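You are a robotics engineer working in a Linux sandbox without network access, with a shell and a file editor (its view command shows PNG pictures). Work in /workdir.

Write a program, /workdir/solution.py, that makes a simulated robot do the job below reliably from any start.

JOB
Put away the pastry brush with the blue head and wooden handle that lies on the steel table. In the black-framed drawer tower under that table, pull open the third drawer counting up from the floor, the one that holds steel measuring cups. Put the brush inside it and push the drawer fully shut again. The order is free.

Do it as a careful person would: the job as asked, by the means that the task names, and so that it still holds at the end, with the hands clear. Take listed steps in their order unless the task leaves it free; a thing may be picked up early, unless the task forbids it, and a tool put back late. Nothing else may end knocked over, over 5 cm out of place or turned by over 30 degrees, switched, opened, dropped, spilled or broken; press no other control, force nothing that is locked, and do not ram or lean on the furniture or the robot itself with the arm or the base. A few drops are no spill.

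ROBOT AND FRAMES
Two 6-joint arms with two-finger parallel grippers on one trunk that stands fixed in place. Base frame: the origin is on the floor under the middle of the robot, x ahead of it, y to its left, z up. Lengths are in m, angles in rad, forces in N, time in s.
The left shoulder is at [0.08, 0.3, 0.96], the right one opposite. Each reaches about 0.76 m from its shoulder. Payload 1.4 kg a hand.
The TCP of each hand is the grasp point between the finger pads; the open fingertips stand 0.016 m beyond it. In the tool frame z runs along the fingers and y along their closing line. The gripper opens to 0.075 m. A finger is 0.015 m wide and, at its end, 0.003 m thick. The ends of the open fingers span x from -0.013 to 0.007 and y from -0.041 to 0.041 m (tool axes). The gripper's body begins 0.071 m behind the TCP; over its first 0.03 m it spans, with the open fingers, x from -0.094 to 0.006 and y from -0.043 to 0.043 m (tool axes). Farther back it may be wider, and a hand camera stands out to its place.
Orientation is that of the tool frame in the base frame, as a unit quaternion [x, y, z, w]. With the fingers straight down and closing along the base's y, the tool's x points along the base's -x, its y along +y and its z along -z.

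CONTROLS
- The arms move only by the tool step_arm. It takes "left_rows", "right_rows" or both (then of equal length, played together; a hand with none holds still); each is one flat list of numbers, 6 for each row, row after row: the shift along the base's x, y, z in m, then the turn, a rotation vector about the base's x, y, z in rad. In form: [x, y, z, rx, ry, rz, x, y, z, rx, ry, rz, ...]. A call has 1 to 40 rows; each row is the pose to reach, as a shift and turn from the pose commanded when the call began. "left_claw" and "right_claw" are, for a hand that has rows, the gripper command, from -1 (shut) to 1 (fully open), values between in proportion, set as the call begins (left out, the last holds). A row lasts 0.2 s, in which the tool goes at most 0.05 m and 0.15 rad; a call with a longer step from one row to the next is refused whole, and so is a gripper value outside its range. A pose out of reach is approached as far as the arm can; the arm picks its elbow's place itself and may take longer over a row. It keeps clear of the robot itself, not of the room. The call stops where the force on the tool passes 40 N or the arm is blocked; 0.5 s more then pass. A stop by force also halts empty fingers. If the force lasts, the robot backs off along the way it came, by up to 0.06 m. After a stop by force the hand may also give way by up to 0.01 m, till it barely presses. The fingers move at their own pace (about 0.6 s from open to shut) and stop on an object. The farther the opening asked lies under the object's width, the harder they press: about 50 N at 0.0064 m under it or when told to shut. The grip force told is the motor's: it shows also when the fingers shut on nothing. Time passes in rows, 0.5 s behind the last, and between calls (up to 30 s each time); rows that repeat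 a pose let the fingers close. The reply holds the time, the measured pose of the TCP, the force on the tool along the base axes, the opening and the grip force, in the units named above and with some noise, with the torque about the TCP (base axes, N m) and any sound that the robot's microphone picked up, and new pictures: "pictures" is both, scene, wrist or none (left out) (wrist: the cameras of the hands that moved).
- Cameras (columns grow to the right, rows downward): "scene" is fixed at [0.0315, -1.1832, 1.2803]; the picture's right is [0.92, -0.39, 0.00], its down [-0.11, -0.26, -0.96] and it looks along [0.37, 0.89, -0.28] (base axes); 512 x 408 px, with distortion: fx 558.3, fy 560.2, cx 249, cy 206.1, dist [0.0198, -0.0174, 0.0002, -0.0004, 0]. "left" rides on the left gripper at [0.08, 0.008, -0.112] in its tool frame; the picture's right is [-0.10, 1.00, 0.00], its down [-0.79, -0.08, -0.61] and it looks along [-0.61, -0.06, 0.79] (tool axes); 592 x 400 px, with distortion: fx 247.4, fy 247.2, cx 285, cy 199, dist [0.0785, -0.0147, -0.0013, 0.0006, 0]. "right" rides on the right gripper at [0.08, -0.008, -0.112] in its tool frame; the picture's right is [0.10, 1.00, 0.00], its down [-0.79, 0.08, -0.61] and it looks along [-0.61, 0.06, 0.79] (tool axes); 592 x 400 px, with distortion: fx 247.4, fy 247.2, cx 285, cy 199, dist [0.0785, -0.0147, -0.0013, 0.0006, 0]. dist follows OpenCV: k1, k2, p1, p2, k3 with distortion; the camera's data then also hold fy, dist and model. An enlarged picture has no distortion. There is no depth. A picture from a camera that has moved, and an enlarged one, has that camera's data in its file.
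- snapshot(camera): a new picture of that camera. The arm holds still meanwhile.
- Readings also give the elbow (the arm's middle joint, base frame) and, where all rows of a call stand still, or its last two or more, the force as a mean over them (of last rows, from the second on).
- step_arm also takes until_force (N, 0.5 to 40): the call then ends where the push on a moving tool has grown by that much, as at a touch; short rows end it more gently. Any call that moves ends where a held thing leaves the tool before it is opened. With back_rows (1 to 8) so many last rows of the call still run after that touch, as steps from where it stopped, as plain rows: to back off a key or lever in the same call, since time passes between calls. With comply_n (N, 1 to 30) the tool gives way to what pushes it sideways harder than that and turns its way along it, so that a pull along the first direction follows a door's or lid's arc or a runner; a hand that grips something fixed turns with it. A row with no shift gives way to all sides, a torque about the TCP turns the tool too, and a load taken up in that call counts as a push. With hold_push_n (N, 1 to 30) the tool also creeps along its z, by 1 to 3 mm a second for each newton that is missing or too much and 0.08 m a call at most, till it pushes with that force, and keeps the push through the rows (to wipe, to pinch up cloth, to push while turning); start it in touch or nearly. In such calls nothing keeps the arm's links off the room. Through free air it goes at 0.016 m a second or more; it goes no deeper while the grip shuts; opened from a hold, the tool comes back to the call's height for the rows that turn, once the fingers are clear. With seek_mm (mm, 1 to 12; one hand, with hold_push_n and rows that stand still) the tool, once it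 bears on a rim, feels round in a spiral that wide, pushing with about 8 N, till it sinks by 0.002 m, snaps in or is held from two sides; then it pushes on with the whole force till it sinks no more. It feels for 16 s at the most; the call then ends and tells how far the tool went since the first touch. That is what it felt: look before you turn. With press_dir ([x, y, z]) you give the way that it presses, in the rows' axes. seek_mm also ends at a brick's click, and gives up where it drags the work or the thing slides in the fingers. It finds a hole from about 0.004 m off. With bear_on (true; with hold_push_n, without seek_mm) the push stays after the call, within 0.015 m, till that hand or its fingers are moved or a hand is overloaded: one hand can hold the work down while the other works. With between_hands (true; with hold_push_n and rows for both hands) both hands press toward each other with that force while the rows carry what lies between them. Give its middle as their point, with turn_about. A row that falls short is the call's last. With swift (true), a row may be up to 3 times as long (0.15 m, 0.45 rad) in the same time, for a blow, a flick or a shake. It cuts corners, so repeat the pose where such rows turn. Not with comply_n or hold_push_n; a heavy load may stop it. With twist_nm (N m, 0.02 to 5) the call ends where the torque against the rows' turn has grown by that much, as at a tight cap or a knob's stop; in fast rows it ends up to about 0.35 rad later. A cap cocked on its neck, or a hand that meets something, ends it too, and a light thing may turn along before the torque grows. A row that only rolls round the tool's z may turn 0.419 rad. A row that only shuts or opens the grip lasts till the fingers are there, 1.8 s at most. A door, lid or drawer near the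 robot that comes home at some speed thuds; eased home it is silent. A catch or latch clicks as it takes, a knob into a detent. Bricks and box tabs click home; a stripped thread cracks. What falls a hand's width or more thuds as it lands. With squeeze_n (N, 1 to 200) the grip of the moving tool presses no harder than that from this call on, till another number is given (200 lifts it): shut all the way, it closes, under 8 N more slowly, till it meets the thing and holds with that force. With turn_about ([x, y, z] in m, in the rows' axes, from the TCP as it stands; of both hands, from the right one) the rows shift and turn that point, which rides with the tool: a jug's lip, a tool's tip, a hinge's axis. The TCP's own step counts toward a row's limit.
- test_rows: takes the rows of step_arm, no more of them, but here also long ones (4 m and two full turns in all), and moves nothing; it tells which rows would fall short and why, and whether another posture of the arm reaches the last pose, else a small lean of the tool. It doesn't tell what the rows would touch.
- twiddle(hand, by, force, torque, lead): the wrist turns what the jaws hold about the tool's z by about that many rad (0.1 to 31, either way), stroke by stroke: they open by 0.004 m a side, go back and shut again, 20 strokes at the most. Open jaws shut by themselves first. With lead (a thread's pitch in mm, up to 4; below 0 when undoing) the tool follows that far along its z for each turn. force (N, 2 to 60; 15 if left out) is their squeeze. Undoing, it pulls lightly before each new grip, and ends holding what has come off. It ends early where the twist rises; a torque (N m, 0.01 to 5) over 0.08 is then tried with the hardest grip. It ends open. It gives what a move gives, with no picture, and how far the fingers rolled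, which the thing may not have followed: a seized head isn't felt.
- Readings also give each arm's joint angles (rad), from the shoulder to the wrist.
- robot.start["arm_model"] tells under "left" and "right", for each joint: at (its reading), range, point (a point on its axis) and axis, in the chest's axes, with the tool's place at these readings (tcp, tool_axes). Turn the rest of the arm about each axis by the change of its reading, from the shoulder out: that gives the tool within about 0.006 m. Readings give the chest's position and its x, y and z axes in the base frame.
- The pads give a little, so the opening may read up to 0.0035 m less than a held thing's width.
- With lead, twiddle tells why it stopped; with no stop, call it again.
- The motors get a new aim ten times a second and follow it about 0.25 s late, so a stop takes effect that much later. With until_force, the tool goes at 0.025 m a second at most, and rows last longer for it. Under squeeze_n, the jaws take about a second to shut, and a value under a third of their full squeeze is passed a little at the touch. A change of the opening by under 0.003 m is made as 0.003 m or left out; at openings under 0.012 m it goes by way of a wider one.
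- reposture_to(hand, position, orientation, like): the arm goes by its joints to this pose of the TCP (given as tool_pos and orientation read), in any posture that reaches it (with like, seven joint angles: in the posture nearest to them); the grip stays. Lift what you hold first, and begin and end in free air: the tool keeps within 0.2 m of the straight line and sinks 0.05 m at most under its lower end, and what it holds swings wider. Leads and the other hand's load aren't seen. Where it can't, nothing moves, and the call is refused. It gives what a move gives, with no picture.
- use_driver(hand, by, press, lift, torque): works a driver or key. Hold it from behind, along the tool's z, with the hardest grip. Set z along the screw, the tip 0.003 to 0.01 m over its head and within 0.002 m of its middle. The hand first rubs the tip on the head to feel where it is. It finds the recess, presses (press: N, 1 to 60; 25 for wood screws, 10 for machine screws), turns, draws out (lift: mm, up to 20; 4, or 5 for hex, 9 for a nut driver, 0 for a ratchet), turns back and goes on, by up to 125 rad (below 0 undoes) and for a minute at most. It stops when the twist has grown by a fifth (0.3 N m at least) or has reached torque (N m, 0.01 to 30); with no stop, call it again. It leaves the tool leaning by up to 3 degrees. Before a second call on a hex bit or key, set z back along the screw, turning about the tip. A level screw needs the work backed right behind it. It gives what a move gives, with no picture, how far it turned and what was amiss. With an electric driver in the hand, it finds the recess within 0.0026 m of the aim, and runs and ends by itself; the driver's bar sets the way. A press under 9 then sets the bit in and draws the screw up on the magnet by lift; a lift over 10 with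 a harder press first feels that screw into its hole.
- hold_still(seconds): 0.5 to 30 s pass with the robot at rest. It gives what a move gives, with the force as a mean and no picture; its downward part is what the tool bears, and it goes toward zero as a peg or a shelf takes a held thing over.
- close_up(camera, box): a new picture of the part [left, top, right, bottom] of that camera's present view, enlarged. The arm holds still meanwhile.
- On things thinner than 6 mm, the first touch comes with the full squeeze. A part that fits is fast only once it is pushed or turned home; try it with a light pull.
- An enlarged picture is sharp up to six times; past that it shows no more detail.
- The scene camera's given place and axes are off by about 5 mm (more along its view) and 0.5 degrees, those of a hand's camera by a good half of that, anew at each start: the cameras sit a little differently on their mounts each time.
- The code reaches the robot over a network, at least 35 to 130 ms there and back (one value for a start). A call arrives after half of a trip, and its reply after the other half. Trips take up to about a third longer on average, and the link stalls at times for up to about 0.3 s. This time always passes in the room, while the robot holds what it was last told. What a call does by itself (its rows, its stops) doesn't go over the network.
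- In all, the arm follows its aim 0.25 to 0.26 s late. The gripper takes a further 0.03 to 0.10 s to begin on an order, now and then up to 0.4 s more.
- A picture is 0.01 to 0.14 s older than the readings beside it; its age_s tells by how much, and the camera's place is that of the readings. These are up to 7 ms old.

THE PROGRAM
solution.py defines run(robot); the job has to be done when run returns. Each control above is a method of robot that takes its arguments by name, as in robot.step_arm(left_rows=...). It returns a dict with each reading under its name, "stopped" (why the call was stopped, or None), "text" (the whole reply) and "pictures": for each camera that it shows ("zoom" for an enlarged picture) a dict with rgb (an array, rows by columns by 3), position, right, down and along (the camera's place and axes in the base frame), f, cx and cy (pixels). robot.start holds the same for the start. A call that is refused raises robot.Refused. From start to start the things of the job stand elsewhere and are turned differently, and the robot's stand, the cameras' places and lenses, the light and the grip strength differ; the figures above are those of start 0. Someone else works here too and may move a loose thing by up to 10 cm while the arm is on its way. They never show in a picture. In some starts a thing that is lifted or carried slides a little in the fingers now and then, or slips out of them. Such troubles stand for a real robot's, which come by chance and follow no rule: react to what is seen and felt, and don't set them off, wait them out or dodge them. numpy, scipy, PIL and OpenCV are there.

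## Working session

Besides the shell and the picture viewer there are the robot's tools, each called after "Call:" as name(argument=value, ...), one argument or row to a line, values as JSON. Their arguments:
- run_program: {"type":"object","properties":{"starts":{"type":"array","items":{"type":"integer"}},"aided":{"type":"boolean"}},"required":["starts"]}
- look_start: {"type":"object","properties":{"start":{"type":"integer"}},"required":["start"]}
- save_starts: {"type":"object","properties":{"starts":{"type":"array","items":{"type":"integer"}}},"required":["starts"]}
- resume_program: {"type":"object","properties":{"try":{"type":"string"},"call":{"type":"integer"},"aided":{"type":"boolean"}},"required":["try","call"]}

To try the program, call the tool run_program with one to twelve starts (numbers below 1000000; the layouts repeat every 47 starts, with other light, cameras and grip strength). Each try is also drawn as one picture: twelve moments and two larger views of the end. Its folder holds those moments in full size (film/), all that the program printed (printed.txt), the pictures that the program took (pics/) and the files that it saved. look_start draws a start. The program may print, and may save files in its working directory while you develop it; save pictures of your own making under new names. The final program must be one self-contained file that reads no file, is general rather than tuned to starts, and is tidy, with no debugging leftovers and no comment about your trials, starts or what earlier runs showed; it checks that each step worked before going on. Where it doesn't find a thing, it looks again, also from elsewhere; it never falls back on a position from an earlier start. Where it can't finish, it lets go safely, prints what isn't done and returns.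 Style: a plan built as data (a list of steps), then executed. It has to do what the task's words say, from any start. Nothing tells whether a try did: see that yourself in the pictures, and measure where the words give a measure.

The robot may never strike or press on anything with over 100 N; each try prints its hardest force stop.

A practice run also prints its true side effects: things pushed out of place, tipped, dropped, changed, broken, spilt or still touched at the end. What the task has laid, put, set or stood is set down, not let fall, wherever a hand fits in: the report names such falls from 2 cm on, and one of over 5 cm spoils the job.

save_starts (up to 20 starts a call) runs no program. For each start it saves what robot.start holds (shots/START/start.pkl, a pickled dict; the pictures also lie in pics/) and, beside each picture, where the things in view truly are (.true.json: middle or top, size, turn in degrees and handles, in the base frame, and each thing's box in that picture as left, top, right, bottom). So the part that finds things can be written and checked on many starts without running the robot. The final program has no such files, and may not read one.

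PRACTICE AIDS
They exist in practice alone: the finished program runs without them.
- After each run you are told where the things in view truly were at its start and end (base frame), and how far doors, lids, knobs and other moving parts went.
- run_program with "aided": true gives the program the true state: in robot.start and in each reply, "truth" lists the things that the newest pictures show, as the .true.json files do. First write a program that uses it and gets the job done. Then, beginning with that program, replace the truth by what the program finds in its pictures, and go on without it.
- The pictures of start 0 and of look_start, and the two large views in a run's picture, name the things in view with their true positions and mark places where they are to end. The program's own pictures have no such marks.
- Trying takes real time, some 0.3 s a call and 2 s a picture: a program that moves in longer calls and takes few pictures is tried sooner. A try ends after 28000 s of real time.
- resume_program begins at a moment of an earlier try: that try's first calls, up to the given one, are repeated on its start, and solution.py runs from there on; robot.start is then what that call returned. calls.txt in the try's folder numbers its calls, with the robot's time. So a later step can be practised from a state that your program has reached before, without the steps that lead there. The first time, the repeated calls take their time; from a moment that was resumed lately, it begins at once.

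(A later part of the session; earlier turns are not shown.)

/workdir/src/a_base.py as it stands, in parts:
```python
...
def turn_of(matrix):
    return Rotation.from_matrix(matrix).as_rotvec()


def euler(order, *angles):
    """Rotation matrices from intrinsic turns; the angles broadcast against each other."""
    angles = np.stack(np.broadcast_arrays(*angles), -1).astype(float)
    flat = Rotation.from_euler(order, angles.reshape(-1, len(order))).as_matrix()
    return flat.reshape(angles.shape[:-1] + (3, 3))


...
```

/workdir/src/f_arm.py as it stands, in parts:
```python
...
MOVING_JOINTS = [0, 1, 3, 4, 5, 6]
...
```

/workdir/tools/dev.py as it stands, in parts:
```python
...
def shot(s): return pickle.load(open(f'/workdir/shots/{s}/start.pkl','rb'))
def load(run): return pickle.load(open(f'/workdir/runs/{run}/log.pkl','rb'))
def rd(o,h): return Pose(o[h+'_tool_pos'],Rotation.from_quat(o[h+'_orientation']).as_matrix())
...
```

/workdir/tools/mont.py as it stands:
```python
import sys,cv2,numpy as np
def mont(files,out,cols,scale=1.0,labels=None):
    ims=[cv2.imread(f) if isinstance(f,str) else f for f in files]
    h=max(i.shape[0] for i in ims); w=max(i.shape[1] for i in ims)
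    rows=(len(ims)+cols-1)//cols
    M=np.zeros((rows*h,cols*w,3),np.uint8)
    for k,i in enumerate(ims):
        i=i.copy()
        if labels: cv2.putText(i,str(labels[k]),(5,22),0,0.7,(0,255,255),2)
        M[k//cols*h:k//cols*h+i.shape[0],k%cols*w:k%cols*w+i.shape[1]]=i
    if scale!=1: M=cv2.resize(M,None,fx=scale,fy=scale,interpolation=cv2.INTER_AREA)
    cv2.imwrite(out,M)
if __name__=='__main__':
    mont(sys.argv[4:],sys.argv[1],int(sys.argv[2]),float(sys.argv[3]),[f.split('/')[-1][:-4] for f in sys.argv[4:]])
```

```bash
cd /workdir/tools; wc -l *.py; cat dev.py notes.py calls.py t_dec.py; ls ../runs ../runs/*012* ../shots | head -120
```

```text
   35 aik.py
   74 ba.py
   63 ba2.py
   50 ba3.py
    5 calls.py
   23 cam.py
   38 dev.py
   27 kin.py
   14 mont.py
   17 notes.py
   10 pics.py
   25 pullplan.py
   26 rec.py
   13 show.py
   17 t_aim.py
    9 t_arm.py
   15 t_brush.py
   18 t_dec.py
   13 t_dv.py
   14 t_err.py
   12 t_hand.py
    7 t_list.py
   12 t_pl.py
   38 t_place.py
   13 t_reach.py
   14 t_rect.py
    9 t_stroke.py
   10 t_tower.py
    9 tab.py
   33 xlib.py
  663 total
import sys,glob,pickle,json,time
sys.path.insert(0,'/workdir/tools')
for f in sorted(glob.glob('/workdir/src/*.py')): exec(compile(open(f).read(),f,'exec'),globals())
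def note(*a,**k): pass
def truthb(r): return ''
np.set_printoptions(precision=3,suppress=True,linewidth=170)
from aik import truth
from mont import mont
def shot(s): return pickle.load(open(f'/workdir/shots/{s}/start.pkl','rb'))
def load(run): return pickle.load(open(f'/workdir/runs/{run}/log.pkl','rb'))
def rd(o,h): return Pose(o[h+'_tool_pos'],Rotation.from_quat(o[h+'_orientation']).as_matrix())
def mkview(o,h,**k): return View(o['pictures'][h],rd(o,h),o[h+'_gripper_width'],**k)
def true_tower(s):
    d=truth(s%47)['third tower drawer']; n=-unit(np.array(d['axis'])); H=np.array(d['handles'][0])+0.024*n
    return flat_pose(H[0],H[1],0,np.arctan2(n[1],n[0]))
def draw(view,pts,tool,im=None,col=(0,0,255)):
    if im is None: im=view.rgb[...,::-1].copy()
    for u in view.project(pts,tool):
        if np.abs(u).max()<2000: cv2.circle(im,(int(u[0]*16),int(u[1]*16)),14,col,-1,cv2.LINE_AA,4)
    return im
class Fake:
    def __init__(s,start): s.start=start
def notes(run): return pickle.load(open(f'/workdir/runs/{run}/notes.pkl','rb'))
def calibrated(run,upto=None):
    """replays the tower sightings of a run"""
    L=load(run); rig=Rig(Fake(L[0][2]))
    for a in rig.arms:
        f=search_tower(a.view)
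        if f: rig.sighted(a,f[0])
    for n in notes(run):
        if n['tag']=='tower':
            a=at(rig,L,n['i'],n['hand']); f=fit_tower(a.view,a.tool(),0,[0.015]*3+[0.04]*3+[1e-4],(14,10,8,6,4,3,2))
            if f[3]>0.6: rig.sighted(a,f[0])
    return rig,L
def at(rig,L,i,hand):
    a=[a for a in rig.arms if a.hand==hand][0]; a.read(L[i][2]); a.view=View(L[i][2]['pictures'][hand],a.reading,a.opening); return a
def true_brush(s):
    b=truth(s%47)['pastry brush']; return true_tower(s).inverse()@flat_pose(*b['centre'][:2],0.9,np.radians(b['yaw']))
from dev import *
# usage: notes.py cols scale tags run[:from[:to]] ...
ims=[];lab=[];tags=sys.argv[3].split(',')
for arg in sys.argv[4:]:
    r,*k=arg.split(':'); L=load(r); lo=int(k[0]) if k else 0; hi=int(k[1]) if len(k)>1 else 10**6
    for n in notes(r):
        if (n['tag'] in tags or tags==['all']) and lo<=n['i']<=hi:
            v=mkview(L[n['i']][2],n['hand']); t=Pose(*n['tool']); im=v.rgb[...,::-1].copy(); extra=''
            if n.get('pose') is not None:
                B=Pose(*n['pose']); rel=B.inverse()@t; im=draw(v,brush_outline((rel@v.mount).p)[0],rel,im); extra=' z%.3f'%B.p[2]
            if n['tag']=='tower':
                t=Pose(*n['fit']); eye=(t@v.mount).p; rows=front_edges(eye); sl=n['fslide']
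                if sl>0.05: rows=np.vstack([rows[(rows[:,0]!=THIRD)&~hidden_by(drawer_block(sl)[0],rows[:,2:5],eye)],drawer_edges(eye,sl)])
                P=rows[:,2:5]+sl*np.outer((rows[:,0]==THIRD)*rows[:,1],-EX); im=draw(v,P[~behind_table(P,eye)],t,im)
            if 'count' in n: extra+=' %d %.2f'%(n['count'],n['share'])
            ims.append(im); lab.append(f"{r[9:]}:{n['i']} {n['hand'][0]} {n['tag']}"+extra)
mont(ims,'/workdir/view/a.png',int(sys.argv[1]),float(sys.argv[2]),lab)
from dev import *
r,lo,hi=sys.argv[1],int(sys.argv[2]),int(sys.argv[3]); L=load(r)
for i in range(lo,min(hi+1,len(L))):
    n,k,o=L[i]; h='left' if 'left_rows' in k else 'right'; rows=np.array(k.get(h+'_rows',[0]*6)).reshape(-1,6)
    print(i,h[0],'t%.1f'%o['t'],len(rows),'last',np.round(rows[-1]*1000).astype(int),{a:b for a,b in k.items() if 'rows' not in a},'pos',np.array(o[h+'_tool_pos']),'q',np.array(o[h+'_joint angles'])[MOVING_JOINTS],'F',o[h+'_ft_force'],'w',o[h+'_gripper_width'],o[h+'_grip_force'],(o['stopped'] or '')[:60], o.get('sound',''))
from dev import *
rig=Rig(Fake(shot(0))); rig.slide=0.258
rig.cups=np.array([[0.106,0.055,0.039],[0.16,0.061,0.008],[0.19,0.064,0.008],[0.127,-0.076,0.039],[0.181,-0.066,0.008],[0.21,-0.059,0.008]])-[rig.slide,0,0]
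rig.spots=drawer_spots(rig)
import os
cache=pickle.load(open('pl.pkl','rb')) if os.path.exists('pl.pkl') else {}
for s in map(int,sys.argv[1:]):
    rig.tower=true_tower(s); rig.brush=true_brush(s); key=tuple(rig.tower.p.round(2))
    if key not in cache: cache[key]={a.hand: np.array([best_placing(a, CARRYING.tools[k], w)[0] for k, w in enumerate(CARRYING.width)]) for a in rig.arms}; pickle.dump(cache,open('pl.pkl','wb'))
    rig.placings=cache[key]
    merits = np.array([carrying_merit(arm, rig.brush[None])[0] for arm in rig.arms]); i,k=np.unravel_index(np.argmax(merits), merits.shape)
    if merits.max()>0: print(s,'DIRECT',rig.arms[i].hand,CARRYING.station[k],np.degrees(CARRYING.pitch[k]).round(),merits.max().round(3)); continue
    gaps = np.array([reach_gap(arm, rig.brush @ SHIFTING.tools) for arm in rig.arms])
    merits = (1 + 10 * np.minimum(gaps, 0.02) - 0.8 * np.abs(SHIFTING.skew) - 1.5 * np.abs(SHIFTING.tilt)- 12 * np.maximum(np.abs(SHIFTING.station) - 0.08, 0)); merits[gaps<0.004]=-1
    i,k=np.unravel_index(np.argmax(merits), merits.shape)
    print(s,'pinch %.2f'%merits.max(),rig.arms[i].hand,SHIFTING.station[k],np.degrees([SHIFTING.pitch[k],SHIFTING.skew[k],SHIFTING.tilt[k]]),gaps[i,k].round(3))
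    if merits.max()<0.95:
        for a in rig.arms: plan_rake(a)
../runs:
003_start0
004_start0
005_start0
005_start3
005_start9
006_start5
007_start5
008_start36
008_start8
009_start47
009_start50
009_start54
009_start56
010_start50
010_start51
010_start56
011_start50
011_start56
012_start47
012_start50
012_start51
012_start52

../runs/012_start47:
calls.txt
film
film.png
log.pkl
notes.pkl
pics
printed.txt
solution.py

../runs/012_start50:
calls.txt
film
film.png
log.pkl
notes.pkl
pics
printed.txt
solution.py

../runs/012_start51:
calls.txt
film
film.png
log.pkl
notes.pkl
pics
printed.txt
solution.py

../runs/012_start52:
calls.txt
film
film.png
log.pkl
notes.pkl
pics
printed.txt
solution.py

../shots:
0
1
10
11
12
13
14
15
16
17
18
19
2
20
21
22
23
24
25
26
27
28
29
3
30
31
32
33
34
35
36
4
5
6
7
8
9
```

```bash
cd /workdir; for d in runs/*012*/*/ runs/*012*; do [ -f $d/printed.txt ] && echo "#### $d" && cat $d/printed.txt; done | cut -c1-220
```

```text
#### runs/012_start47
== find the drawer tower 1
  sight left 205 0.96 0.0 [ 0.9644  3.7402  2.9797  1.4747  0.25   -0.4775]
  sight left 163 0.9 0.0 [-2.9974 -0.471  -0.2324  0.387  -0.1202 -0.3635]
  sight right 216 0.89 0.0001 [ 0.7854 -6.0702 -5.1065 -1.815   1.8504  0.3836]
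  sight right 164 0.94 0.0 [ 2.5743 -2.4753 -1.1319 -1.3107  0.3721 -0.2938]
== pull the third drawer open 10
pull left [-0.024  0.     0.59 ] 0 0.0 [30. 70.]
  sight left 127 0.89 0.0001 [-4.0212  8.0401  1.5711 -0.4734 -0.1123 -0.6117]
 near [ 0.6963 -0.6391  1.4102  2.5203 -3.0613 -0.0887] [ 1.0041 -0.5931 -3.3   ]
 at [  5.6321  -0.0492  -2.4019   0.7476   6.9905 -14.1989] [ 1.011  -1.5931 -2.4   ] stopped in row 10 (left hand): the force on the tool changed by as much as was asked; the commanded pose now lies on the row's line, a
 gripped 0.0096 [  4.5363   0.053   -4.3064   1.1791  15.2668 -12.3229] [ 1.6096 -1.389  -0.3   ]
 pulled 0.24966339931149914 0.0099 [ 3.0027 -0.3794 -5.    ] None
 backed [ 2.0068 -0.9863 -3.1   ] None
== find room beside the measuring cups 24
  sight left 79 0.89 0.2479 [ 3.2933 -0.2913 -1.7876  0.1934 -0.4495  0.0979]
cups [[ 0.108  0.052  0.039]
 [ 0.128 -0.078  0.039]]
{'left': [10, 10, 9, 8, 2, 9, 9, 9, 8, -3, 7, 7, 6, 4, -3, 7, 6, 6, 4, 1], 'right': [9, 10, 11, 10, 5, 8, 10, 10, 10, -2, 6, 9, 7, 7, 4, 6, 7, 7, 6, 4]}
== pick up the brush 27
brush [-0.041  -0.2185  0.8958] 14.251779710032084 ('true', array([-0.0434, -0.2178,  0.906 ]), 14, 0)
 pinch right station -0.075 pitch/skew/tilt [55.  0.  0.]
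  touch [ 2.08    0.7081 -0.1496 -0.1329  0.2365 -0.4379] [1.7969 0.4136 5.4   ]
  closed 0.0163 0.017036363636363634
Could not pick up the brush: stopped in row 10 (right hand): the held thing left the tool; the commanded pose is now the measured one
#### runs/012_start50
== find the drawer tower 1
  sight left 217 0.86 0.0001 [ 2.4279 -2.8502 -4.1505  1.5948  0.1189 -0.0014]
  sight left 239 0.92 0.0001 [ 1.4553  1.5551 -0.9104  0.9299  0.2001  0.2261]
  sight right 188 0.94 0.0 [-6.7372  3.9722  0.1252 -1.1558  0.0418 -0.4407]
  sight right 160 0.9 0.0001 [-0.7707  8.1768  1.4484 -0.5076 -0.4928  0.5111]
== pull the third drawer open 10
pull right [-0.024  0.     0.59 ] 1 0.0 [25. 70.]
  sight right 115 0.82 0.0001 [-0.483  -4.8038 -1.5665 -0.0495  0.2553 -0.2201]
 near [ 0.7557  0.4716 -0.6493 -1.0196  2.0894 -2.4796] [-3.705  -0.3511  4.5   ]
 at [-0.0327 -0.3129 -0.1224  2.9188  1.8397 -3.289 ] [-5.3405 -3.0297  6.4   ] None
 gripped 0.0097 [-0.0318 -0.1148  0.1691  3.0106 -1.3257  1.7364] [-4.5155 -1.1405  3.5   ]
 pulled 0.2593127381136987 0.0097 [ 2.6064  0.4656 -5.4   ] None
 backed [-0.7118 -0.8907 -0.6   ] None
== find room beside the measuring cups 20
  sight right 60 1.0 0.2486 [ 4.2072  4.7539 -3.5988 -0.234  -0.717   0.7973]
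cups [[ 0.104  0.054  0.039]
 [ 0.124 -0.076  0.039]]
{'left': [8, 9, 8, 7, -2, 6, 6, 7, 3, -2, 6, 5, 4, -3, -2, 4, 6, 3, -3, -3], 'right': [9, 8, 9, 7, 3, 8, 9, 8, 8, 3, 5, 5, 6, 2, -3, 6, 5, 5, 5, -1]}
== pick up the brush 23
brush [ 0.1506 -0.0522  0.8916] 146.98688404965804 ('true', array([ 0.1376, -0.0486,  0.906 ]), 148, 0)
 rake? left merit -1.00 station -0.078 pull 0.090 gap -0.024 across 0.51 swerve/pitch/roll [-30.  25. -90.]
 rake? right merit 0.79 station 0.078 pull 0.090 gap 0.024 across 0.98 swerve/pitch/roll [ 30.  43. -90.]
 pinch merit 0.4101466240983689
  touch [-0.6914 -1.9607 -3.2482 -0.3569  0.3273  0.109 ] [7.8233 1.9069 2.    ]
  raked [-2.3033 -1.5496 -4.7702 -4.2975 22.0232 -6.6532] [5.4211 1.7355 0.    ]
brush [0.1383 0.0062 0.8867] -152.06648893078625 ('true', array([ 0.131 , -0.0125,  0.906 ]), -152, 0)
 rake? left merit -1.00 station -0.078 pull 0.021 gap -0.024 across 0.99 swerve/pitch/roll [-30.  25. -90.]
 rake? right merit 0.72 station 0.078 pull 0.090 gap 0.025 across 0.70 swerve/pitch/roll [-30.  46.  90.]
 pinch merit 0.9304513253631541
 pinch right station 0.093 pitch/skew/tilt [47.  0.  0.]
brush [0.1531 0.0009 0.8981] -151.63271092580595 ('true', array([ 0.131 , -0.0125,  0.906 ]), -152, 0)
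 rake? left merit -1.00 station -0.078 pull 0.027 gap -0.024 across 0.99 swerve/pitch/roll [-30.  25. -90.]
 rake? right merit 0.68 station 0.078 pull 0.090 gap 0.030 across 0.71 swerve/pitch/roll [-30.  43.  90.]
 pinch merit 0.8858327414444876
 pinch right station 0.083 pitch/skew/tilt [41.  0.  0.]
  touch [-1.0972  0.0273  2.714  -0.0177 -0.2123  0.0151] [7.7161 1.3081 1.8   ]
  closed 0.0353 0.036
  shift to [-0.038  -0.05    0.9004] 180.0 0.03769886630635883
brush [-0.0288 -0.05    0.8971] -178.64817351823083 ('true', array([-0.0515, -0.0513,  0.906 ]), -179, 0)
 pinch right station 0.055 pitch/skew/tilt [55.  0.  0.]
  touch [ 0.181  -1.4408  2.6961 -0.041   0.0008 -0.3522] [-2.9213 -1.7653  1.8   ]
  closed 0.0348 0.036
  lifted 0.0348 ('true', array([-0.0605, -0.0512,  0.955 ]), -179, 1)
== lay the brush in the drawer 77
place 0.005235672510641868 [ 0.1298 -0.018   0.5205] [173.5547  -1.4585  -7.9071]
  sight right 41 0.98 0.2486 [ 7.7069  7.6362 -2.0733 -0.5052 -0.3968  0.8179]
  sight right 41 0.98 0.2486 [ 8.993   8.9149 -1.9502 -0.7263 -0.3116  0.6589]
  over 0.0348 ('true', array([-0.1291, -0.0194,  0.64  ]), 173, 8)
  down [-1.328  -0.1789  1.5586 -0.0285  0.5153 -0.0412] [-2.1153 -1.2749  3.5   ] 0.0348 ('true', array([-0.1221, -0.0175,  0.526 ]), 173, 8)
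  laid ('true', array([-0.1221, -0.0165,  0.524 ]), 173, 0)
== push the drawer shut 91
push right [ 0.    -0.115  0.59 ] 1 0.0 [20. 70.]
 pushed 0.03341450839461588 [-4.714  -1.1439  5.5   ] None
  sight right 128 0.79 0.0471 [-3.5173  3.3782 -0.4305  0.3181  0.0465 -0.2599]
 home 0.00936572488861774 [ 0.5024  0.194  -1.6   ] stopped in row 11 (right hand): the force on the tool changed by as much as was asked; the commanded pose now lies on the row's line, as far along as the tool got
  sight right 139 0.81 0.0019 [-1.3601 -0.3763 -0.9784 -0.0086  0.2965 -0.3749]
== take the hands away 98
#### runs/012_start51
== find the drawer tower 1
  sight left 193 0.76 0.0001 [-12.0816 -15.5098  14.5911   0.2381  -3.9072   0.4876]
  sight left 166 0.86 0.0001 [-8.5287  8.2702  2.2829 -0.9161 -0.6189 -0.2172]
  sight right 179 0.87 0.0001 [11.108  -0.5911  1.7974  0.7378 -1.4701  0.5363]
  sight right 156 0.89 0.0 [ 6.5249 -7.385  -0.4902 -0.5476 -0.0199  0.0644]
== pull the third drawer open 10
pull left [-0.024  0.05   0.59 ] 0 -18.0 [30. 55.]
  sight left 126 0.81 0.0001 [-6.831   0.1996  0.7948 -1.044  -0.2554 -0.6223]
 near [ 0.089   0.252   0.0259 -3.9031 -0.7372  1.1909] [-2.5123  1.5806  2.5   ]
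 at [ 0.3791 -0.2737  0.7759  0.2864 -2.0728 -1.0144] [-7.8276  3.5395  6.9   ] None
 gripped 0.0098 [-0.3277 -0.419  -0.6775  2.0502  4.6372 -2.5571] [-3.9022  0.2698  4.3   ]
 pulled 0.26217938062626606 0.0095 [ 3.6123 -1.5721 -6.6   ] None
 backed [ 0.6     0.0046 -2.8   ] None
== find room beside the measuring cups 22
  sight left 49 0.83 0.2489 [ 7.8683  1.566  -3.2127 -0.2271 -1.7034 -0.2961]
cups [[ 0.124 -0.078  0.039]
 [ 0.104  0.054  0.039]]
{'left': [10, 11, 9, 7, 3, 10, 11, 9, 8, 3, 5, 7, 7, 2, -3, 5, 6, 7, 5, 0], 'right': [11, 10, 9, 7, 3, 8, 10, 10, 9, -3, 5, 5, 7, 3, 2, 5, 6, 7, 6, 2]}
== pick up the brush 25
brush [ 0.0197 -0.2365  0.9033] -45.82831114512999 ('true', array([ 0.0092, -0.2288,  0.906 ]), -46, 0)
 rake? left merit -1.00 station -0.078 pull 0.090 gap -0.025 across 0.35 swerve/pitch/roll [-30.  25. -90.]
 rake? right merit 0.85 station -0.078 pull 0.086 gap 0.024 across 0.87 swerve/pitch/roll [ 0. 40. 30.]
 pinch merit 0.9486725877128165
 pinch right station -0.08 pitch/skew/tilt [41. 18.  0.]
  touch [ 7.4623  2.5793 -4.6944 -0.2505  0.557  -0.2799] [-2.8925 -1.9114 -0.9   ]
  closed 0.0165 0.017109090909090907
  shift to [-0.038  -0.17    0.8958] 0.0 0.0430716799761917
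brush [-0.043  -0.167   0.8979] 0.4715966997269495 ('true', array([-0.048 , -0.1671,  0.906 ]), 1, 0)
 pinch right station -0.075 pitch/skew/tilt [45.  0.  0.]
  touch [-0.3074  1.008  -1.435  -0.022  -0.095   0.1448] [-0.1083  2.0996  6.    ]
  closed 0.0162 0.017036363636363634
  lifted 0.0162 ('true', array([-0.058 , -0.1691,  0.951 ]), 0, 1)
== lay the brush in the drawer 68
place 0.010827336014149693 [ 0.1553 -0.0114  0.5276] [2.8156 6.2677 2.3712]
  sight right 46 0.88 0.2489 [ 5.2638  1.4557 -2.1888 -0.4788 -0.7428  0.151 ]
  over 0.0162 ('true', array([-0.1183, -0.0067,  0.65  ]), 4, 6)
  down [-4.6245 -4.7624 -1.995  -0.3617  1.0548 -0.191 ] [-0.5018  0.2969  0.9   ] 0.0162 ('true', array([-0.1062, -0.0126,  0.578 ]), 1, 21)
  laid ('true', array([-0.0982, -0.0125,  0.524 ]), 1, 0)
== push the drawer shut 85
push left [0.    0.115 0.59 ] 1 0.0 [25. 45.]
 pushed 0.028786987515498005 [-5.1024  0.3686  4.5   ] None
  sight left 46 0.69 0.0298 [-4.0327  4.0281  2.0853  0.2384 -0.9534 -0.7253]
 home 0.0016362063970793254 [-0.7044  0.3922  0.2   ] stopped in row 12 (left hand): the force on the tool changed by as much as was asked; the commanded pose now lies on the row's line, as far along as the tool got
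  sight left 72 0.94 0.0015 [-2.4444  0.2256 -1.0389  0.4169 -1.5587  1.6138]
== take the hands away 93
#### runs/012_start52
== find the drawer tower 1
  sight left 206 0.9 0.0001 [-9.7463  4.0858  5.7047 -0.7412 -1.8073 -0.7706]
  sight left 191 0.89 0.0 [ 4.3199 -3.5347  1.3615  0.2978  0.1326  0.4039]
  sight right 64 0.3 0.0 [-24.5122 -11.9536  -0.5292  -2.0183  -1.5346  -2.7637]
  sight right 120 0.64 0.0001 [12.8838 40.7908 -1.1007 -0.8835 -2.0989 -1.0442]
  sight right 167 0.9 0.0 [-10.8265   2.8413  16.41     2.5395  -2.5439   0.906 ]
== pull the third drawer open 10
pull left [-0.024  0.05   0.59 ] 0 0.0 [30. 65.]
  sight left 139 0.87 0.0001 [-2.5415  0.8369 -1.2366 -0.0182 -0.4344 -0.401 ]
 near [-1.2762  0.058  -0.3816 -1.049  -0.166   1.1302] [-1.3806  1.4192  2.5   ]
 at [ 0.5571 -1.0363  0.8782 -0.5162  0.4378 -1.3263] [-4.1803  1.4577  5.4   ] None
 gripped 0.0099 [ 0.1862 -0.4389 -0.0626  7.773   6.0637 -1.2705] [-3.7886  0.8523  3.7   ]
 pulled 0.2632447887357276 0.0099 [ 2.9039  0.26   -4.    ] None
 backed [ 1.5902 -0.722  -3.1   ] None
== find room beside the measuring cups 21
  sight left 49 0.89 0.2571 [10.4202 -1.5392 -3.3636  0.6389 -0.4675  0.5473]
cups [[ 0.128 -0.076  0.039]
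 [ 0.106  0.054  0.039]]
{'left': [11, 11, 11, 9, 7, 9, 11, 11, 10, 8, 7, 6, 7, 6, 4, 6, 7, 8, 8, 6], 'right': [10, 11, 11, 10, 8, 8, 11, 11, 10, 9, 7, 7, 7, 7, 5, 6, 7, 9, 8, 6]}
== pick up the brush 24
brush [ 0.0587 -0.1955  0.88  ] -179.98172231002772 ('true', array([ 0.0569, -0.1878,  0.906 ]), -181, 0)
 pinch right station 0.078 pitch/skew/tilt [55.  0.  0.]
  touch [-10.6288  -2.6401 -33.0893  -1.7344   6.0156   0.2839] [-13.1466  -3.2151  -0.8   ]
brush [ 0.0693 -0.1927  0.8851] -179.8670528138263 ('true', array([ 0.0569, -0.1878,  0.906 ]), -181, 0)
 pinch right station 0.078 pitch/skew/tilt [55.  0.  0.]
  touch [  1.7912   0.9514 -18.1727  -0.2224   1.5692   0.1316] [-6.812  -0.8041  1.2   ]
brush [ 0.0599 -0.1953  0.8802] -179.8657338280577 ('true', array([ 0.0569, -0.1878,  0.906 ]), -181, 0)
 pinch right station 0.078 pitch/skew/tilt [55.  0.  0.]
  touch [  2.4871   2.0643 -10.1195   0.0406   0.7479   0.1189] [-11.1214  -1.4434  -1.    ]
brush [ 0.0868 -0.1895  0.9071] -179.50288437544435 ('true', array([ 0.0569, -0.1878,  0.906 ]), -181, 0)
 pinch right station 0.078 pitch/skew/tilt [50.  0.  0.]
Could not pick up the brush: stopped in row 7 (right hand): the arm was blocked; the commanded pose is now the measured one
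```

```bash
cd /workdir/tools; python calls.py 012_start47 27 60 | cut -c1-330; echo; python calls.py 012_start52 24 80 | cut -c1-300; python - <<'E'
from dev import *
L=load('012_start47'); print(L[-1][2]['text']); print(L[-1][2].keys())
E
```

```text
27 l t110.5 12 last [ 29 160 126 261 347 114] {} pos [0.394 0.303 0.885] q [-0.007  0.457  1.641  1.045  1.574 -0.005] F [-5.0, -1.0, -0.7] w 0.0742 0.1  
28 r t111.7 3 last [0 0 0 0 0 0] {'right_claw': 1.0} pos [ 0.399 -0.305  0.882] q [-0.01   0.466  1.639  1.026  1.578 -0.01 ] F [-0.1, -0.3, -1.3] w 0.0749 0.2  
29 r t114.8 12 last [  84  191  238  145 -684  358] {} pos [ 0.485 -0.117  1.116] q [0.41  0.405 0.883 1.159 1.588 0.033] F [-0.9, -0.5, -3.0] w 0.0749 0.1  
30 r t115.5 1 last [0 0 0 0 0 0] {'pictures': 'wrist'} pos [ 0.485 -0.117  1.116] q [0.41  0.405 0.883 1.159 1.588 0.033] F [-0.4, -1.4, -2.8] w 0.0749 0.0  
31 r t117.2 3 last [0 0 0 0 0 0] {'right_claw': 0.09430303030303033} pos [ 0.485 -0.117  1.116] q [0.41  0.405 0.883 1.159 1.588 0.035] F [-1.3, -0.5, -3.0] w 0.041 0.0  
32 r t119.0 6 last [  11  -43 -106   -8   23 -128] {} pos [ 0.493 -0.154  1.009] q [0.333 0.271 1.497 0.707 1.613 0.068] F [6.4, 2.0, 2.7] w 0.041 0.1  
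33 r t119.7 1 last [0 0 0 0 0 0] {'pictures': 'wrist'} pos [ 0.493 -0.154  1.009] q [0.333 0.271 1.497 0.707 1.613 0.068] F [4.5, 1.4, 2.0] w 0.041 0.1  
34 r t122.3 9 last [  2  -3 -65 -10  10  13] {} pos [ 0.496 -0.157  0.955] q [0.326 0.286 1.698 0.483 1.616 0.058] F [-0.7, 0.1, 2.5] w 0.041 0.1  
35 r t123.4 3 last [ 0  2  0 14 12 -2] {} pos [ 0.496 -0.156  0.952] q [0.326 0.291 1.698 0.482 1.607 0.059] F [2.7, 2.5, 2.5] w 0.041 0.1  
36 r t124.6 3 last [  3  -2   3  -6  -7 -11] {} pos [ 0.497 -0.159  0.952] q [0.319 0.293 1.698 0.482 1.607 0.061] F [-3.5, -0.6, -0.9] w 0.041 0.2  
37 r t125.7 3 last [ 1  5  3  1 -5  8] {} pos [ 0.499 -0.156  0.956] q [0.325 0.297 1.682 0.485 1.607 0.061] F [-3.6, -2.1, -1.2] w 0.041 0.0  
38 r t126.5 1 last [0 0 0 0 0 0] {'pictures': 'wrist'} pos [ 0.499 -0.156  0.956] q [0.325 0.297 1.682 0.485 1.607 0.061] F [-4.3, -2.1, -2.3] w 0.041 0.1  
39 r t128.1 5 last [ -1   2 -25  -5  10   3] {} pos [ 0.5   -0.153  0.935] q [0.332 0.325 1.724 0.426 1.609 0.063] F [1.1, 0.8, 3.3] w 0.041 0.1  
40 r t129.2 3 last [  2  -1   8   3 -13  -4] {} pos [ 0.5   -0.153  0.935] q [0.332 0.326 1.721 0.428 1.611 0.066] F [-4.0, -1.6, -1.1] w 0.041 0.1  
41 r t130.4 3 last [  3  -1   9   2 -20   0] {} pos [ 0.503 -0.153  0.939] q [0.328 0.325 1.714 0.428 1.613 0.065] F [-0.4, -1.0, -1.7] w 0.041 0.0  
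42 r t131.6 3 last [ 0  2  5  2 -8  3] {} pos [ 0.503 -0.152  0.941] q [0.333 0.323 1.707 0.429 1.618 0.065] F [1.7, 0.9, -1.7] w 0.041 0.1  
43 r t134.1 10 last [ -5  -2 -36   0  31  15] {} pos [ 0.501 -0.153  0.925] q [0.33  0.326 1.77  0.36  1.606 0.058] F [1.8, 0.4, 5.4] w 0.041 0.0  
44 r t135.5 3 last [0 0 0 0 0 0] {'right_claw': -1.0} pos [ 0.502 -0.154  0.925] q [0.326 0.328 1.772 0.353 1.607 0.054] F [1.2, 0.5, 5.0] w 0.0163 50.0  
45 r t136.2 1 last [0 0 0 0 0 0] {'pictures': 'wrist'} pos [ 0.502 -0.154  0.925] q [0.326 0.328 1.772 0.353 1.607 0.054] F [1.7, 0.9, 3.9] w 0.0163 49.7  
46 r t139.1 12 last [ -7  -1  75   9 -31   2] {} pos [ 0.494 -0.156  0.972] q [0.326 0.258 1.672 0.52  1.602 0.052] F [0.1, -0.6, 0.3] w 0.0 29.1 stopped in row 10 (right hand): the held thing left the tool 

24 l t118.0 14 last [  10  258  173  132  385 -213] {} pos [0.392 0.302 0.887] q [-0.003  0.463  1.627  1.072  1.574 -0.005] F [-4.4, 0.6, -0.8] w 0.0751 0.0  
25 r t119.2 3 last [0 0 0 0 0 0] {'right_claw': 1.0} pos [ 0.394 -0.301  0.885] q [ 0.002  0.471  1.623  1.065  1.58  -0.002] F [-2.0, 0.9, 0.9] w 0.0751 0.1  
26 r t122.1 11 last [  91  153  222  120 -630  272] {} pos [ 0.486 -0.152  1.099] q [0.335 0.431 0.874 1.23  1.583 0.045] F [-1.8, -2.0, -3.5] w 0.0751 0.1  
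27 r t122.8 1 last [0 0 0 0 0 0] {'pictures': 'wrist'} pos [ 0.486 -0.152  1.099] q [0.335 0.431 0.874 1.23  1.583 0.045] F [-0.5, -0.5, -1.3] w 0.0751 0.1  
28 r t124.3 3 last [0 0 0 0 0 0] {'right_claw': 0.6000000000000001} pos [ 0.486 -0.152  1.102] q [0.335 0.433 0.862 1.239 1.583 0.044] F [-1.3, -0.9, -3.1] w 0.06 0.0  
29 r t126.3 7 last [ 113  -14 -122  -11   46 -277] {} pos [ 0.596 -0.162  0.993] q [0.274 0.876 0.576 1.117 1.696 0.216] F [1.7, 0.7, 3.0] w 0.06 0.0  
30 r t127.1 1 last [0 0 0 0 0 0] {'pictures': 'wrist'} pos [ 0.595 -0.162  0.992] q [0.272 0.876 0.579 1.117 1.696 0.216] F [1.8, 1.2, 3.2] w 0.06 0.1  
31 r t129.6 9 last [ 16   1 -63  -1  37  13] {} pos [ 0.613 -0.163  0.927] q [0.26  0.969 0.656 0.988 1.684 0.206] F [-2.5, 0.3, 1.1] w 0.06 0.0  
32 r t131.0 4 last [  1   3  18   3 -38  -8] {} pos [ 0.614 -0.161  0.93 ] q [0.264 0.958 0.668 0.972 1.689 0.213] F [4.9, 1.4, 0.0] w 0.06 0.1  
33 r t132.3 3 last [-1 -4  2 -3  6  5] {} pos [ 0.614 -0.163  0.931] q [0.26  0.949 0.681 0.967 1.689 0.213] F [4.9, 1.7, -0.8] w 0.06 0.0  
34 r t133.5 3 last [-1  4 -4  3 14 12] {} pos [ 0.613 -0.16   0.935] q [0.265 0.965 0.634 1.004 1.688 0.208] F [-9.0, -3.3, -1.7] w 0.06 0.1  
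35 r t134.4 1 last [0 0 0 0 0 0] {'pictures': 'wrist'} pos [ 0.613 -0.161  0.935] q [0.265 0.965 0.632 1.004 1.686 0.208] F [-1.0, -0.3, -0.2] w 0.06 0.0  
36 r t136.3 4 last [  6   4 -17  -3  29   3] {} pos [ 0.615 -0.159  0.913] q [0.264 1.096 0.456 1.103 1.677 0.206] F [-4.3, -1.0, -0.4] w 0.06 0.0  
37 r t137.6 4 last [  6   1  16   6 -48 -14] {} pos [ 0.626 -0.156  0.935] q [0.265 1.059 0.463 1.058 1.686 0.211] F [-1.2, -0.1, -0.6] w 0.06 0.1  
38 r t139.2 5 last [ -6  -4 -18  -7  55   7] {} pos [ 0.619 -0.159  0.916] q [0.264 1.068 0.504 1.059 1.681 0.208] F [-8.8, -2.5, -2.9] w 0.06 0.0  
39 r t140.4 3 last [  1   4   7   2 -15  -4] {} pos [ 0.615 -0.158  0.906] q [0.265 1.168 0.332 1.173 1.681 0.208] F [6.9, 1.7, -0.3] w 0.06 0.0  
40 r t141.7 4 last [  4  -2  -3   9 -54  -8] {} pos [ 0.632 -0.155  0.94 ] q [0.264 0.946 0.686 0.878 1.682 0.215] F [-13.1, -3.4, -0.8] w 0.06 0.1  
41 r t142.9 3 last [0 0 0 0 0 0] {'right_claw': 0.6000000000000001} pos [ 0.624 -0.158  0.937] q [0.264 0.939 0.698 0.908 1.682 0.215] F [-16.1, -3.7, -1.8] w 0.06 0.1  
42 r t144.9 6 last [-1  0 24 -1  5  0] {} pos [ 0.625 -0.158  0.945] q [0.262 1.044 0.457 1.065 1.682 0.215] F [10.9, 3.7, 2.2] w 0.06 0.1  
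43 r t147.1 8 last [-28  -4  68   7 -19  -2] {} pos [ 0.596 -0.163  1.009] q [0.267 0.99  0.288 1.286 1.688 0.223] F [2.2, 0.5, -1.6] w 0.06 0.1  
44 r t147.9 1 last [0 0 0 0 0 0] {'pictures': 'wrist'} pos [ 0.596 -0.163  1.007] q [0.267 0.99  0.291 1.286 1.688 0.223] F [2.4, 0.4, 0.0] w 0.06 0.1  
45 r t149.2 3 last [0 0 0 0 0 0] {'right_claw': 0.6000000000000001} pos [ 0.596 -0.163  1.007] q [0.267 0.99  0.291 1.286 1.688 0.223] F [2.5, 0.0, 0.7] w 0.06 0.0  
46 r t150.4 3 last [  7   3 -20 -16  15  15] {} pos [ 0.601 -0.16   0.984] q [0.274 1.025 0.318 1.251 1.693 0.213] F [2.8, 0.5, 0.0] w 0.06 0.0  
47 r t151.1 1 last [0 0 0 0 0 0] {'pictures': 'wrist'} pos [ 0.602 -0.159  0.986] q [0.274 1.026 0.307 1.253 1.693 0.213] F [4.8, 0.5, 0.2] w 0.06 0.1  
48 r t154.0 11 last [ 17  -1 -66   3  43  -1] {} pos [ 0.616 -0.159  0.922] q [0.265 1.056 0.501 1.077 1.682 0.209] F [-6.7, -1.5, -2.2] w 0.06 0.1  
49 r t155.4 4 last [  3   2  13   5 -36  -3] {} pos [ 0.623 -0.157  0.938] q [0.265 1.035 0.494 1.052 1.682 0.209] F [7.5, 2.4, 1.6] w 0.06 0.0  
50 r t156.8 4 last [ -9  -1  -5 -15  36   1] {} pos [ 0.614 -0.158  0.936] q [0.269 0.998 0.565 1.042 1.689 0.208] F [9.4, 3.0, 2.5] w 0.06 0.1  
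51 r t157.9 3 last [ 5 -1 -4 16  0 -6] {} pos [ 0.617 -0.159  0.929] q [0.264 1.049 0.492 1.08  1.679 0.213] F [3.4, 0.7, 0.7] w 0.06 0.1  
52 r t158.7 1 last [0 0 0 0 0 0] {'pictures': 'wrist'} pos [ 0.617 -0.159  0.93 ] q [0.264 1.049 0.492 1.077 1.679 0.213] F [6.7, 2.3, 2.5] w 0.06 0.1  
53 r t160.1 4 last [  5  -3  -9 -14  16   1] {} pos [ 0.617 -0.163  0.914] q [0.258 1.155 0.332 1.173 1.682 0.206] F [-1.6, 0.1, 0.4] w 0.06 0.1  
54 r t161.7 5 last [  7   8  26  32 -71   3] {} pos [ 0.635 -0.156  0.96 ] q [0.258 1.121 0.26  1.138 1.676 0.215] F [-2.8, -0.4, 2.0] w 0.06 0.0  
55 r t163.7 7 last [-11  -5 -35 -43  94   3] {} pos [ 0.619 -0.161  0.908] q [0.262 1.161 0.344 1.155 1.681 0.204] F [-0.7, 0.0, -0.1] w 0.06 0.1  
56 r t165.3 5 last [  6   1  26  22 -64 -11] {} pos [ 0.624 -0.159  0.93 ] q [0.262 1.129 0.335 1.143 1.682 0.213] F [3.9, 0.9, -1.2] w 0.06 0.0  
57 r t168.3 12 last [ -1  -1 -28   0  21  11] {} pos [ 0.622 -0.16   0.927] q [0.26  1.011 0.585 0.995 1.682 0.209] F [-6.8, -0.9, 1.2] w 0.06 0.1  
58 r t169.4 3 last [0 0 0 0 0 0] {'right_claw': 0.6000000000000001} pos [ 0.62  -0.161  0.916] q [0.26  1.026 0.59  0.998 1.682 0.209] F [-13.0, -3.2, -2.4] w 0.06 0.0  
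59 r t171.4 7 last [-6 -2 29 -2  8  0] {} pos [ 0.622 -0.16   0.947] q [0.258 1.129 0.269 1.192 1.677 0.208] F [-2.5, -0.7, 0.1] w 0.06 0.1  
60 r t173.6 8 last [-31  -3  73   5 -33  -6] {} pos [ 0.586 -0.166  1.003] q [0.265 1.007 0.255 1.349 1.681 0.215] F [2.9, 0.3, -2.5] w 0.06 0.2  
61 r t174.4 1 last [0 0 0 0 0 0] {'pictures': 'wrist'} pos [ 0.587 -0.165  1.002] q [0.267 1.007 0.262 1.34  1.681 0.215] F [2.4, 0.5, -1.2] w 0.06 0.0  
62 r t175.8 3 last [0 0 0 0 0 0] {'right_claw': 0.6000000000000001} pos [ 0.587 -0.165  1.002] q [0.267 1.007 0.262 1.34  1.681 0.215] F [2.5, -0.1, -0.9] w 0.06 0.0  
63 r t176.9 3 last [  7   4 -21  -9  -7   0] {} pos [ 0.595 -0.163  0.989] q [0.271 0.911 0.517 1.159 1.691 0.215] F [3.3, 1.3, 2.6] w 0.06 0.0  
64 r t177.7 1 last [0 0 0 0 0 0] {'pictures': 'wrist'} pos [ 0.595 -0.163  0.989] q [0.271 0.911 0.517 1.159 1.691 0.215] F [4.2, 1.5, 1.0] w 0.06 0.1  
65 r t180.2 9 last [ 20   1 -65   4  34   7] {} pos [ 0.614 -0.159  0.934] q [0.265 0.969 0.632 0.997 1.682 0.208] F [-2.5, -0.2, 0.3] w 0.06 0.0  
66 r t181.0 1 last [0 0 0 0 0 0] {'pictures': 'wrist'} pos [ 0.614 -0.159  0.934] q [0.265 0.969 0.632 0.997 1.682 0.208] F [-2.5, -0.3, 0.2] w 0.06 0.0  
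67 r t182.4 4 last [  6  -2 -11   1  25  -6] {} pos [ 0.616 -0.162  0.905] q [0.257 1.126 0.424 1.122 1.67  0.209] F [4.6, 2.0, 1.0] w 0.06 0.0  
68 r t183.8 4 last [  4   3  16   0 -44   0] {} pos [ 0.627 -0.158  0.931] q [0.262 1.084 0.426 1.077 1.682 0.209] F [5.7, 1.8, 0.4] w 0.06 0.0  
69 r t185.3 4 last [ -8  -4 -13  -1  51  -1] {} pos [ 0.617 -0.162  0.917] q [0.257 1.1   0.435 1.115 1.674 0.209] F [-6.5, -1.3, -0.4] w 0.06 0.1  
70 r t186.5 3 last [  4   3   7  -6 -31   2] {} pos [ 0.62  -0.159  0.921] q [0.26  1.077 0.468 1.079 1.677 0.209] F [-4.7, -1.2, -1.3] w 0.06 0.1  
71 r t188.3 6 last [  2  -4 -18   3  -5  -7] {} pos [ 0.619 -0.162  0.917] q [0.257 0.998 0.641 0.969 1.679 0.209] F [-11.1, -1.6, -1.0] w 0.06 0.0  
72 r t189.4 3 last [0 0 0 0 0 0] {'right_claw': 0.6000000000000001} pos [ 0.617 -0.163  0.912] q [0.257 1.004 0.648 0.969 1.681 0.209] F [-13.1, -4.7, -2.0] w 0.06 0.0  
73 r t191.2 6 last [-6 -2 23 -7 28  0] {} pos [ 0.611 -0.165  0.912] q [0.257 1.136 0.37  1.18  1.679 0.206] F [8.6, 1.8, 0.2] w 0.06 0.1  
74 r t193.6 9 last [-31  -2  55  -4  16   0] {} pos [ 0.589 -0.169  0.996] q [0.262 1.007 0.288 1.325 1.684 0.213] F [-3.1, -1.7, 0.6] w 0.06 0.1  
75 r t194.4 1 last [0 0 0 0 0 0] {'pictures': 'wrist'} pos [ 0.586 -0.169  0.988] q [0.262 1.018 0.293 1.339 1.684 0.213] F [-4.4, -1.4, 0.9] w 0.06 0.1  
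76 r t195.7 3 last [0 0 0 0 0 0] {'right_claw': 0.6000000000000001} pos [ 0.587 -0.169  0.99 ] q [0.262 1.018 0.284 1.337 1.684 0.213] F [-3.6, -1.2, 0.2] w 0.06 0.0  
77 r t197.3 5 last [  44   16   24   19 -220   19] {} pos [ 0.633 -0.152  1.022] q [0.279 1.052 0.185 1.164 1.716 0.195] F [1.4, 0.4, 3.1] w 0.06 0.0  
78 r t198.0 1 last [0 0 0 0 0 0] {'pictures': 'wrist'} pos [ 0.632 -0.152  1.023] q [0.279 1.052 0.182 1.168 1.716 0.195] F [1.8, 0.1, 4.3] w 0.06 0.1  
79 r t200.0 3 last [0 0 0 0 0 0] {'right_claw': 1.0} pos [ 0.634 -0.152  1.038] q [0.278 1.037 0.162 1.161 1.716 0.197] F [1.9, -0.6, 4.6] w 0.0751 0.0 stopped in row 3 (right hand): the arm was blocked; the comm 
80 r t201.9 8 last [-172   -5   83  -39  228  268] {} pos [ 0.564 -0.143  0.981] q [0.309 1.023 0.29  1.398 1.625 0.115] F [-14.0, -4.3, -9.4] w 0.0751 0.1 stopped in row 7 (right hand): the arm was blocked; the comm 
t: 139.1
left_tool_pos: [0.3959, 0.3032, 0.8863]
left_orientation: [-0.002, 1.0, 0.001, 0.002]
left_ft_force: [0.9, 0.1, -0.1]
left_moment: [0.01, 0.01, -0.02]
left_gripper_width: 0.0742
left_grip_force: 0.1
left_joint angles: [-0.007, 0.457, 0.0, 1.634, 1.045, 1.573, -0.005]
left_elbow: [0.1969, 0.3011, 1.1972]
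right_tool_pos: [0.4939, -0.1559, 0.9721]
right_orientation: [-0.123, 0.933, 0.049, 0.335]
right_ft_force: [0.1, -0.6, 0.3]
right_moment: [-0.01, 0.03, 0.01]
right_gripper_width: 0.0
right_grip_force: 29.1
right_joint angles: [0.326, 0.258, 0.0, 1.672, 0.52, 1.602, 0.052]
right_elbow: [0.143, -0.272, 1.2148]
right joints allow a turn about the tool's z of: [1.92, -2.094]
chest position: [-0.0, -0.0, 0.9598]
chest axes: [[1.0, 0.0, 0.0], [0.0, 1.0, 0.0], [0.0, 0.0, 1.0]]
stopped in row 10 (right hand): the held thing left the tool; the commanded pose is now the measured one
dict_keys(['stopped', 'text', 't', 'left_tool_pos', 'left_orientation', 'left_ft_force', 'left_moment', 'left_gripper_width', 'left_grip_force', 'left_joint angles', 'left_elbow', 'right_tool_pos', 'right_orientation', 'right_ft_force', 'right_moment', 'right_gripper_width', 'right_grip_force', 'right_joint angles', 'right_elbow', "right joints allow a turn about the tool's z of", 'chest position', 'chest axes', 'stopped in row 10 (right hand)', 'truth', 'pictures'])
```

```bash
cd /workdir/tools; cat t_aim.py; python - <<'E'
from dev import *
P=[];
for s in range(37):
    o=shot(s)
    P.append([np.r_[o[h+'_tool_pos'],turn_of(rd(o,h).R@euler('Y',np.pi).T), np.array(o[h+'_joint angles'])[MOVING_JOINTS]] for h in ('left','right')])
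P=np.array(P); np.set_printoptions(precision=4)
print(P.mean(0)); print(P.std(0)); print(P.min(0)); print(P.max(0))
print(shot(0)['text'])
E
```

```text
from dev import *
for r in sys.argv[1:]:
  L=load(r); st=L[0][2]
  for h in SIDE:
    c=Chain(st,h); aim=rd(st,h); rows=[]; prev=c.joints(aim)[0]; mism=[]
    for n,k,o in L[1:]:
        if h+'_rows' not in k: continue
        if o['stopped']: break
        aim=aim.nudged(np.array(k[h+'_rows'][-6:])); q=c.joints(rd(o,h))[0]; qr=c.counted(o[h+'_joint angles'])
        mism.append(np.r_[qr[2],q[2]-qr[2],c.tool(qr).step_to(rd(o,h))[:3]*1000])
        if np.abs(q-prev).max()>0.1 and q[2]>0.8: rows.append((q,aim,np.sign(q-prev)*(np.abs(q-prev)>0.05)))
        prev=q
    if len(rows)<3: continue
    def mis(x): return np.concatenate([(c.joints(a.nudged(x[:6]))[0]-q-x[6:12]*s)[s!=0] for q,a,s in rows])
    x=solve(mis,np.r_[np.zeros(6),JOINT_LAG],np.ones(12),0.003,8)
    print(r,h,len(rows),'start',rd(st,h).p,'true aim',(rd(st,h).p+x[:3]).round(4),x[3:6]*1000,'lag',x[6:]*1000,'rms',np.std(mis(x)).round(4))
    m=np.array(mism); print('    chain mismatch',m[:,2:].mean(0),m[:,2:].std(0),'low elbow',m[np.argsort(m[:,0])[:3],:2].ravel())
[[ 0.3977  0.3004  0.886  -0.0006 -0.003  -0.0041 -0.0009  0.4652  1.6248  1.0485  1.5705 -0.0048]
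 [ 0.3975 -0.3006  0.8844 -0.0021 -0.0018  0.0041  0.0001  0.4679  1.628   1.0441  1.5729 -0.004 ]]
[[0.0012 0.0018 0.0018 0.0068 0.0054 0.0038 0.004  0.0015 0.0063 0.0105 0.0068 0.0011]
 [0.0012 0.0011 0.0003 0.0061 0.0052 0.005  0.0044 0.0009 0.0008 0.0038 0.0063 0.0018]]
[[ 0.3943  0.2973  0.8845 -0.008  -0.01   -0.01   -0.009   0.461   1.606   1.038   1.562  -0.007 ]
 [ 0.3938 -0.3032  0.884  -0.008  -0.01   -0.012  -0.005   0.464   1.627   1.038   1.56   -0.005 ]]
[[ 0.4     0.3033  0.8918  0.012   0.012   0.002   0.005   0.468   1.63    1.08    1.583  -0.003 ]
 [ 0.3996 -0.2992  0.8853  0.01    0.014   0.012   0.005   0.469   1.63    1.058   1.58    0.005 ]]
t: 0.0
left_tool_pos: [0.3983, 0.3007, 0.8864]
left_orientation: [0.0, 1.0, -0.003, 0.004]
left_ft_force: [0.2, -0.3, 0.0]
left_moment: [-0.04, 0.01, -0.03]
left_gripper_width: 0.0749
left_grip_force: 0.1
left_joint angles: [-0.005, 0.464, 0.0, 1.625, 1.045, 1.566, -0.005]
left_elbow: [0.1981, 0.3008, 1.1959]
right_tool_pos: [0.399, -0.303, 0.8845]
right_orientation: [-0.001, 1.0, -0.004, 0.004]
right_ft_force: [0.4, 0.0, -0.4]
right_moment: [0.02, 0.0, -0.03]
right_gripper_width: 0.0749
right_grip_force: 0.1
right_joint angles: [-0.005, 0.468, 0.0, 1.627, 1.04, 1.58, -0.005]
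right_elbow: [0.1991, -0.301, 1.1959]
chest position: [0.0, 0.0001, 0.96]
chest axes: [[1.0, 0.0, 0.0], [0.0, 1.0, 0.0], [0.0, 0.0, 1.0]]
```

```bash
cd /workdir/tools; python t_aim.py 012_start47 012_start50 012_start51 012_start52 011_start50 011_start56 010_start51 009_start54
```

```text
012_start47 left 5 start [0.398 0.303 0.885] true aim [0.395 0.302 0.884] [ 2.272  6.27  -5.855] lag [-0.247 13.706 -2.161  4.635  4.515  9.811] rms 0.006
    chain mismatch [-0.039 -0.059  0.163] [0.281 0.203 0.38 ] low elbow [ 1.316 -0.001  1.316  0.002  1.321  0.   ]
012_start47 right 6 start [ 0.399 -0.303  0.885] true aim [ 0.396 -0.305  0.882] [-3.476  5.728 -3.347] lag [ 4.275 18.613  7.328  3.585  8.562  3.958] rms 0.0107
    chain mismatch [ 0.02  -0.082  0.085] [0.224 0.307 0.332] low elbow [0.883 0.005 0.883 0.005 0.883 0.004]
012_start50 left 3 start [0.398 0.301 0.886] true aim [0.399 0.3   0.891] [-12.072 -15.62   -2.583] lag [ 6.722 15.974  5.649 31.694  6.678  3.01 ] rms 0.0113
    chain mismatch [ 0.153  0.023 -0.08 ] [0.141 0.262 0.136] low elbow [ 1.623  0.001  1.958 -0.001  1.958 -0.001]
012_start50 right 22 start [ 0.397 -0.3    0.885] true aim [ 0.397 -0.299  0.884] [1.322 2.155 5.035] lag [ 3.109 11.881  7.184  8.413  5.019  2.681] rms 0.0077
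    chain mismatch [ 0.147 -0.001 -0.192] [0.261 0.307 0.435] low elbow [ 0.29  -0.05   0.29  -0.028  0.3   -0.06 ]
012_start51 left 12 start [0.396 0.302 0.889] true aim [0.394 0.303 0.887] [6.399 6.45  0.125] lag [ 5.029 12.028  0.102  2.095  3.202  7.147] rms 0.0073
    chain mismatch [ 0.196 -0.206  0.201] [0.175 0.404 0.279] low elbow [ 0.965 -0.002  0.965 -0.     0.965 -0.001]
012_start51 right 13 start [ 0.395 -0.3    0.884] true aim [ 0.394 -0.299  0.883] [-1.258  2.945  0.687] lag [ 3.728 13.008  5.222  9.471  5.614  7.065] rms 0.0103
    chain mismatch [ 0.074 -0.12  -0.041] [0.201 0.259 0.413] low elbow [ 0.305 -0.065  0.312  0.004  0.318  0.013]
012_start52 left 10 start [0.395 0.302 0.887] true aim [0.394 0.303 0.886] [ 1.462  3.028 -0.615] lag [ 4.255 13.245  6.513  2.956  4.129  6.438] rms 0.0082
    chain mismatch [ 0.027  0.116 -0.214] [0.259 0.276 0.308] low elbow [ 1.131 -0.004  1.131  0.001  1.131 -0.003]
012_start52 right 4 start [ 0.394 -0.3    0.885] true aim [ 0.393 -0.299  0.884] [4.447 3.885 5.188] lag [ 3.223 12.997  5.085  3.386 -2.126  7.627] rms 0.0067
    chain mismatch [-0.002  0.088 -0.208] [0.191 0.365 0.337] low elbow [ 0.182  0.108  0.185  0.055  0.255 -0.004]
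011_start50 right 19 start [ 0.397 -0.3    0.885] true aim [ 0.398 -0.301  0.887] [ 2.523 -2.497 -4.233] lag [ 4.094 10.983 13.69   8.623  7.632  3.398] rms 0.0184
    chain mismatch [ 0.147  0.039 -0.026] [0.196 0.403 0.41 ] low elbow [ 0.257  0.048  0.258  0.052  0.269 -0.029]
011_start56 right 24 start [ 0.398 -0.303  0.885] true aim [ 0.399 -0.304  0.887] [ 2.211 -3.492 -4.211] lag [ 4.179 10.568 11.154  8.707  9.09   4.331] rms 0.0185
    chain mismatch [ 0.094 -0.02   0.082] [0.178 0.395 0.397] low elbow [ 0.243 -0.003  0.253 -0.013  0.272  0.029]
010_start51 left 8 start [0.396 0.302 0.889] true aim [0.395 0.302 0.889] [-0.665  2.144 -1.89 ] lag [ 3.215 12.066  7.371  6.208  5.073  5.984] rms 0.0086
    chain mismatch [ 0.025 -0.053  0.119] [0.4   0.224 0.476] low elbow [ 0.857 -0.001  0.859 -0.003  0.859  0.   ]
010_start51 right 9 start [ 0.395 -0.3    0.884] true aim [ 0.394 -0.3    0.884] [-1.264  3.654 -0.498] lag [3.397 8.715 6.431 5.376 4.735 5.879] rms 0.0128
    chain mismatch [ 0.101 -0.213  0.046] [0.243 0.307 0.207] low elbow [ 0.375 -0.016  0.379 -0.004  0.4   -0.002]
009_start54 right 3 start [ 0.397 -0.301  0.884] true aim [ 0.397 -0.301  0.887] [-2.059  2.057  0.136] lag [ 3.471 -2.794 11.034  0.95   4.121  4.343] rms 0.0018
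    chain mismatch [ 0.033  0.109 -0.295] [0.287 0.249 0.383] low elbow [0.684 0.003 0.686 0.    0.745 0.   ]
```

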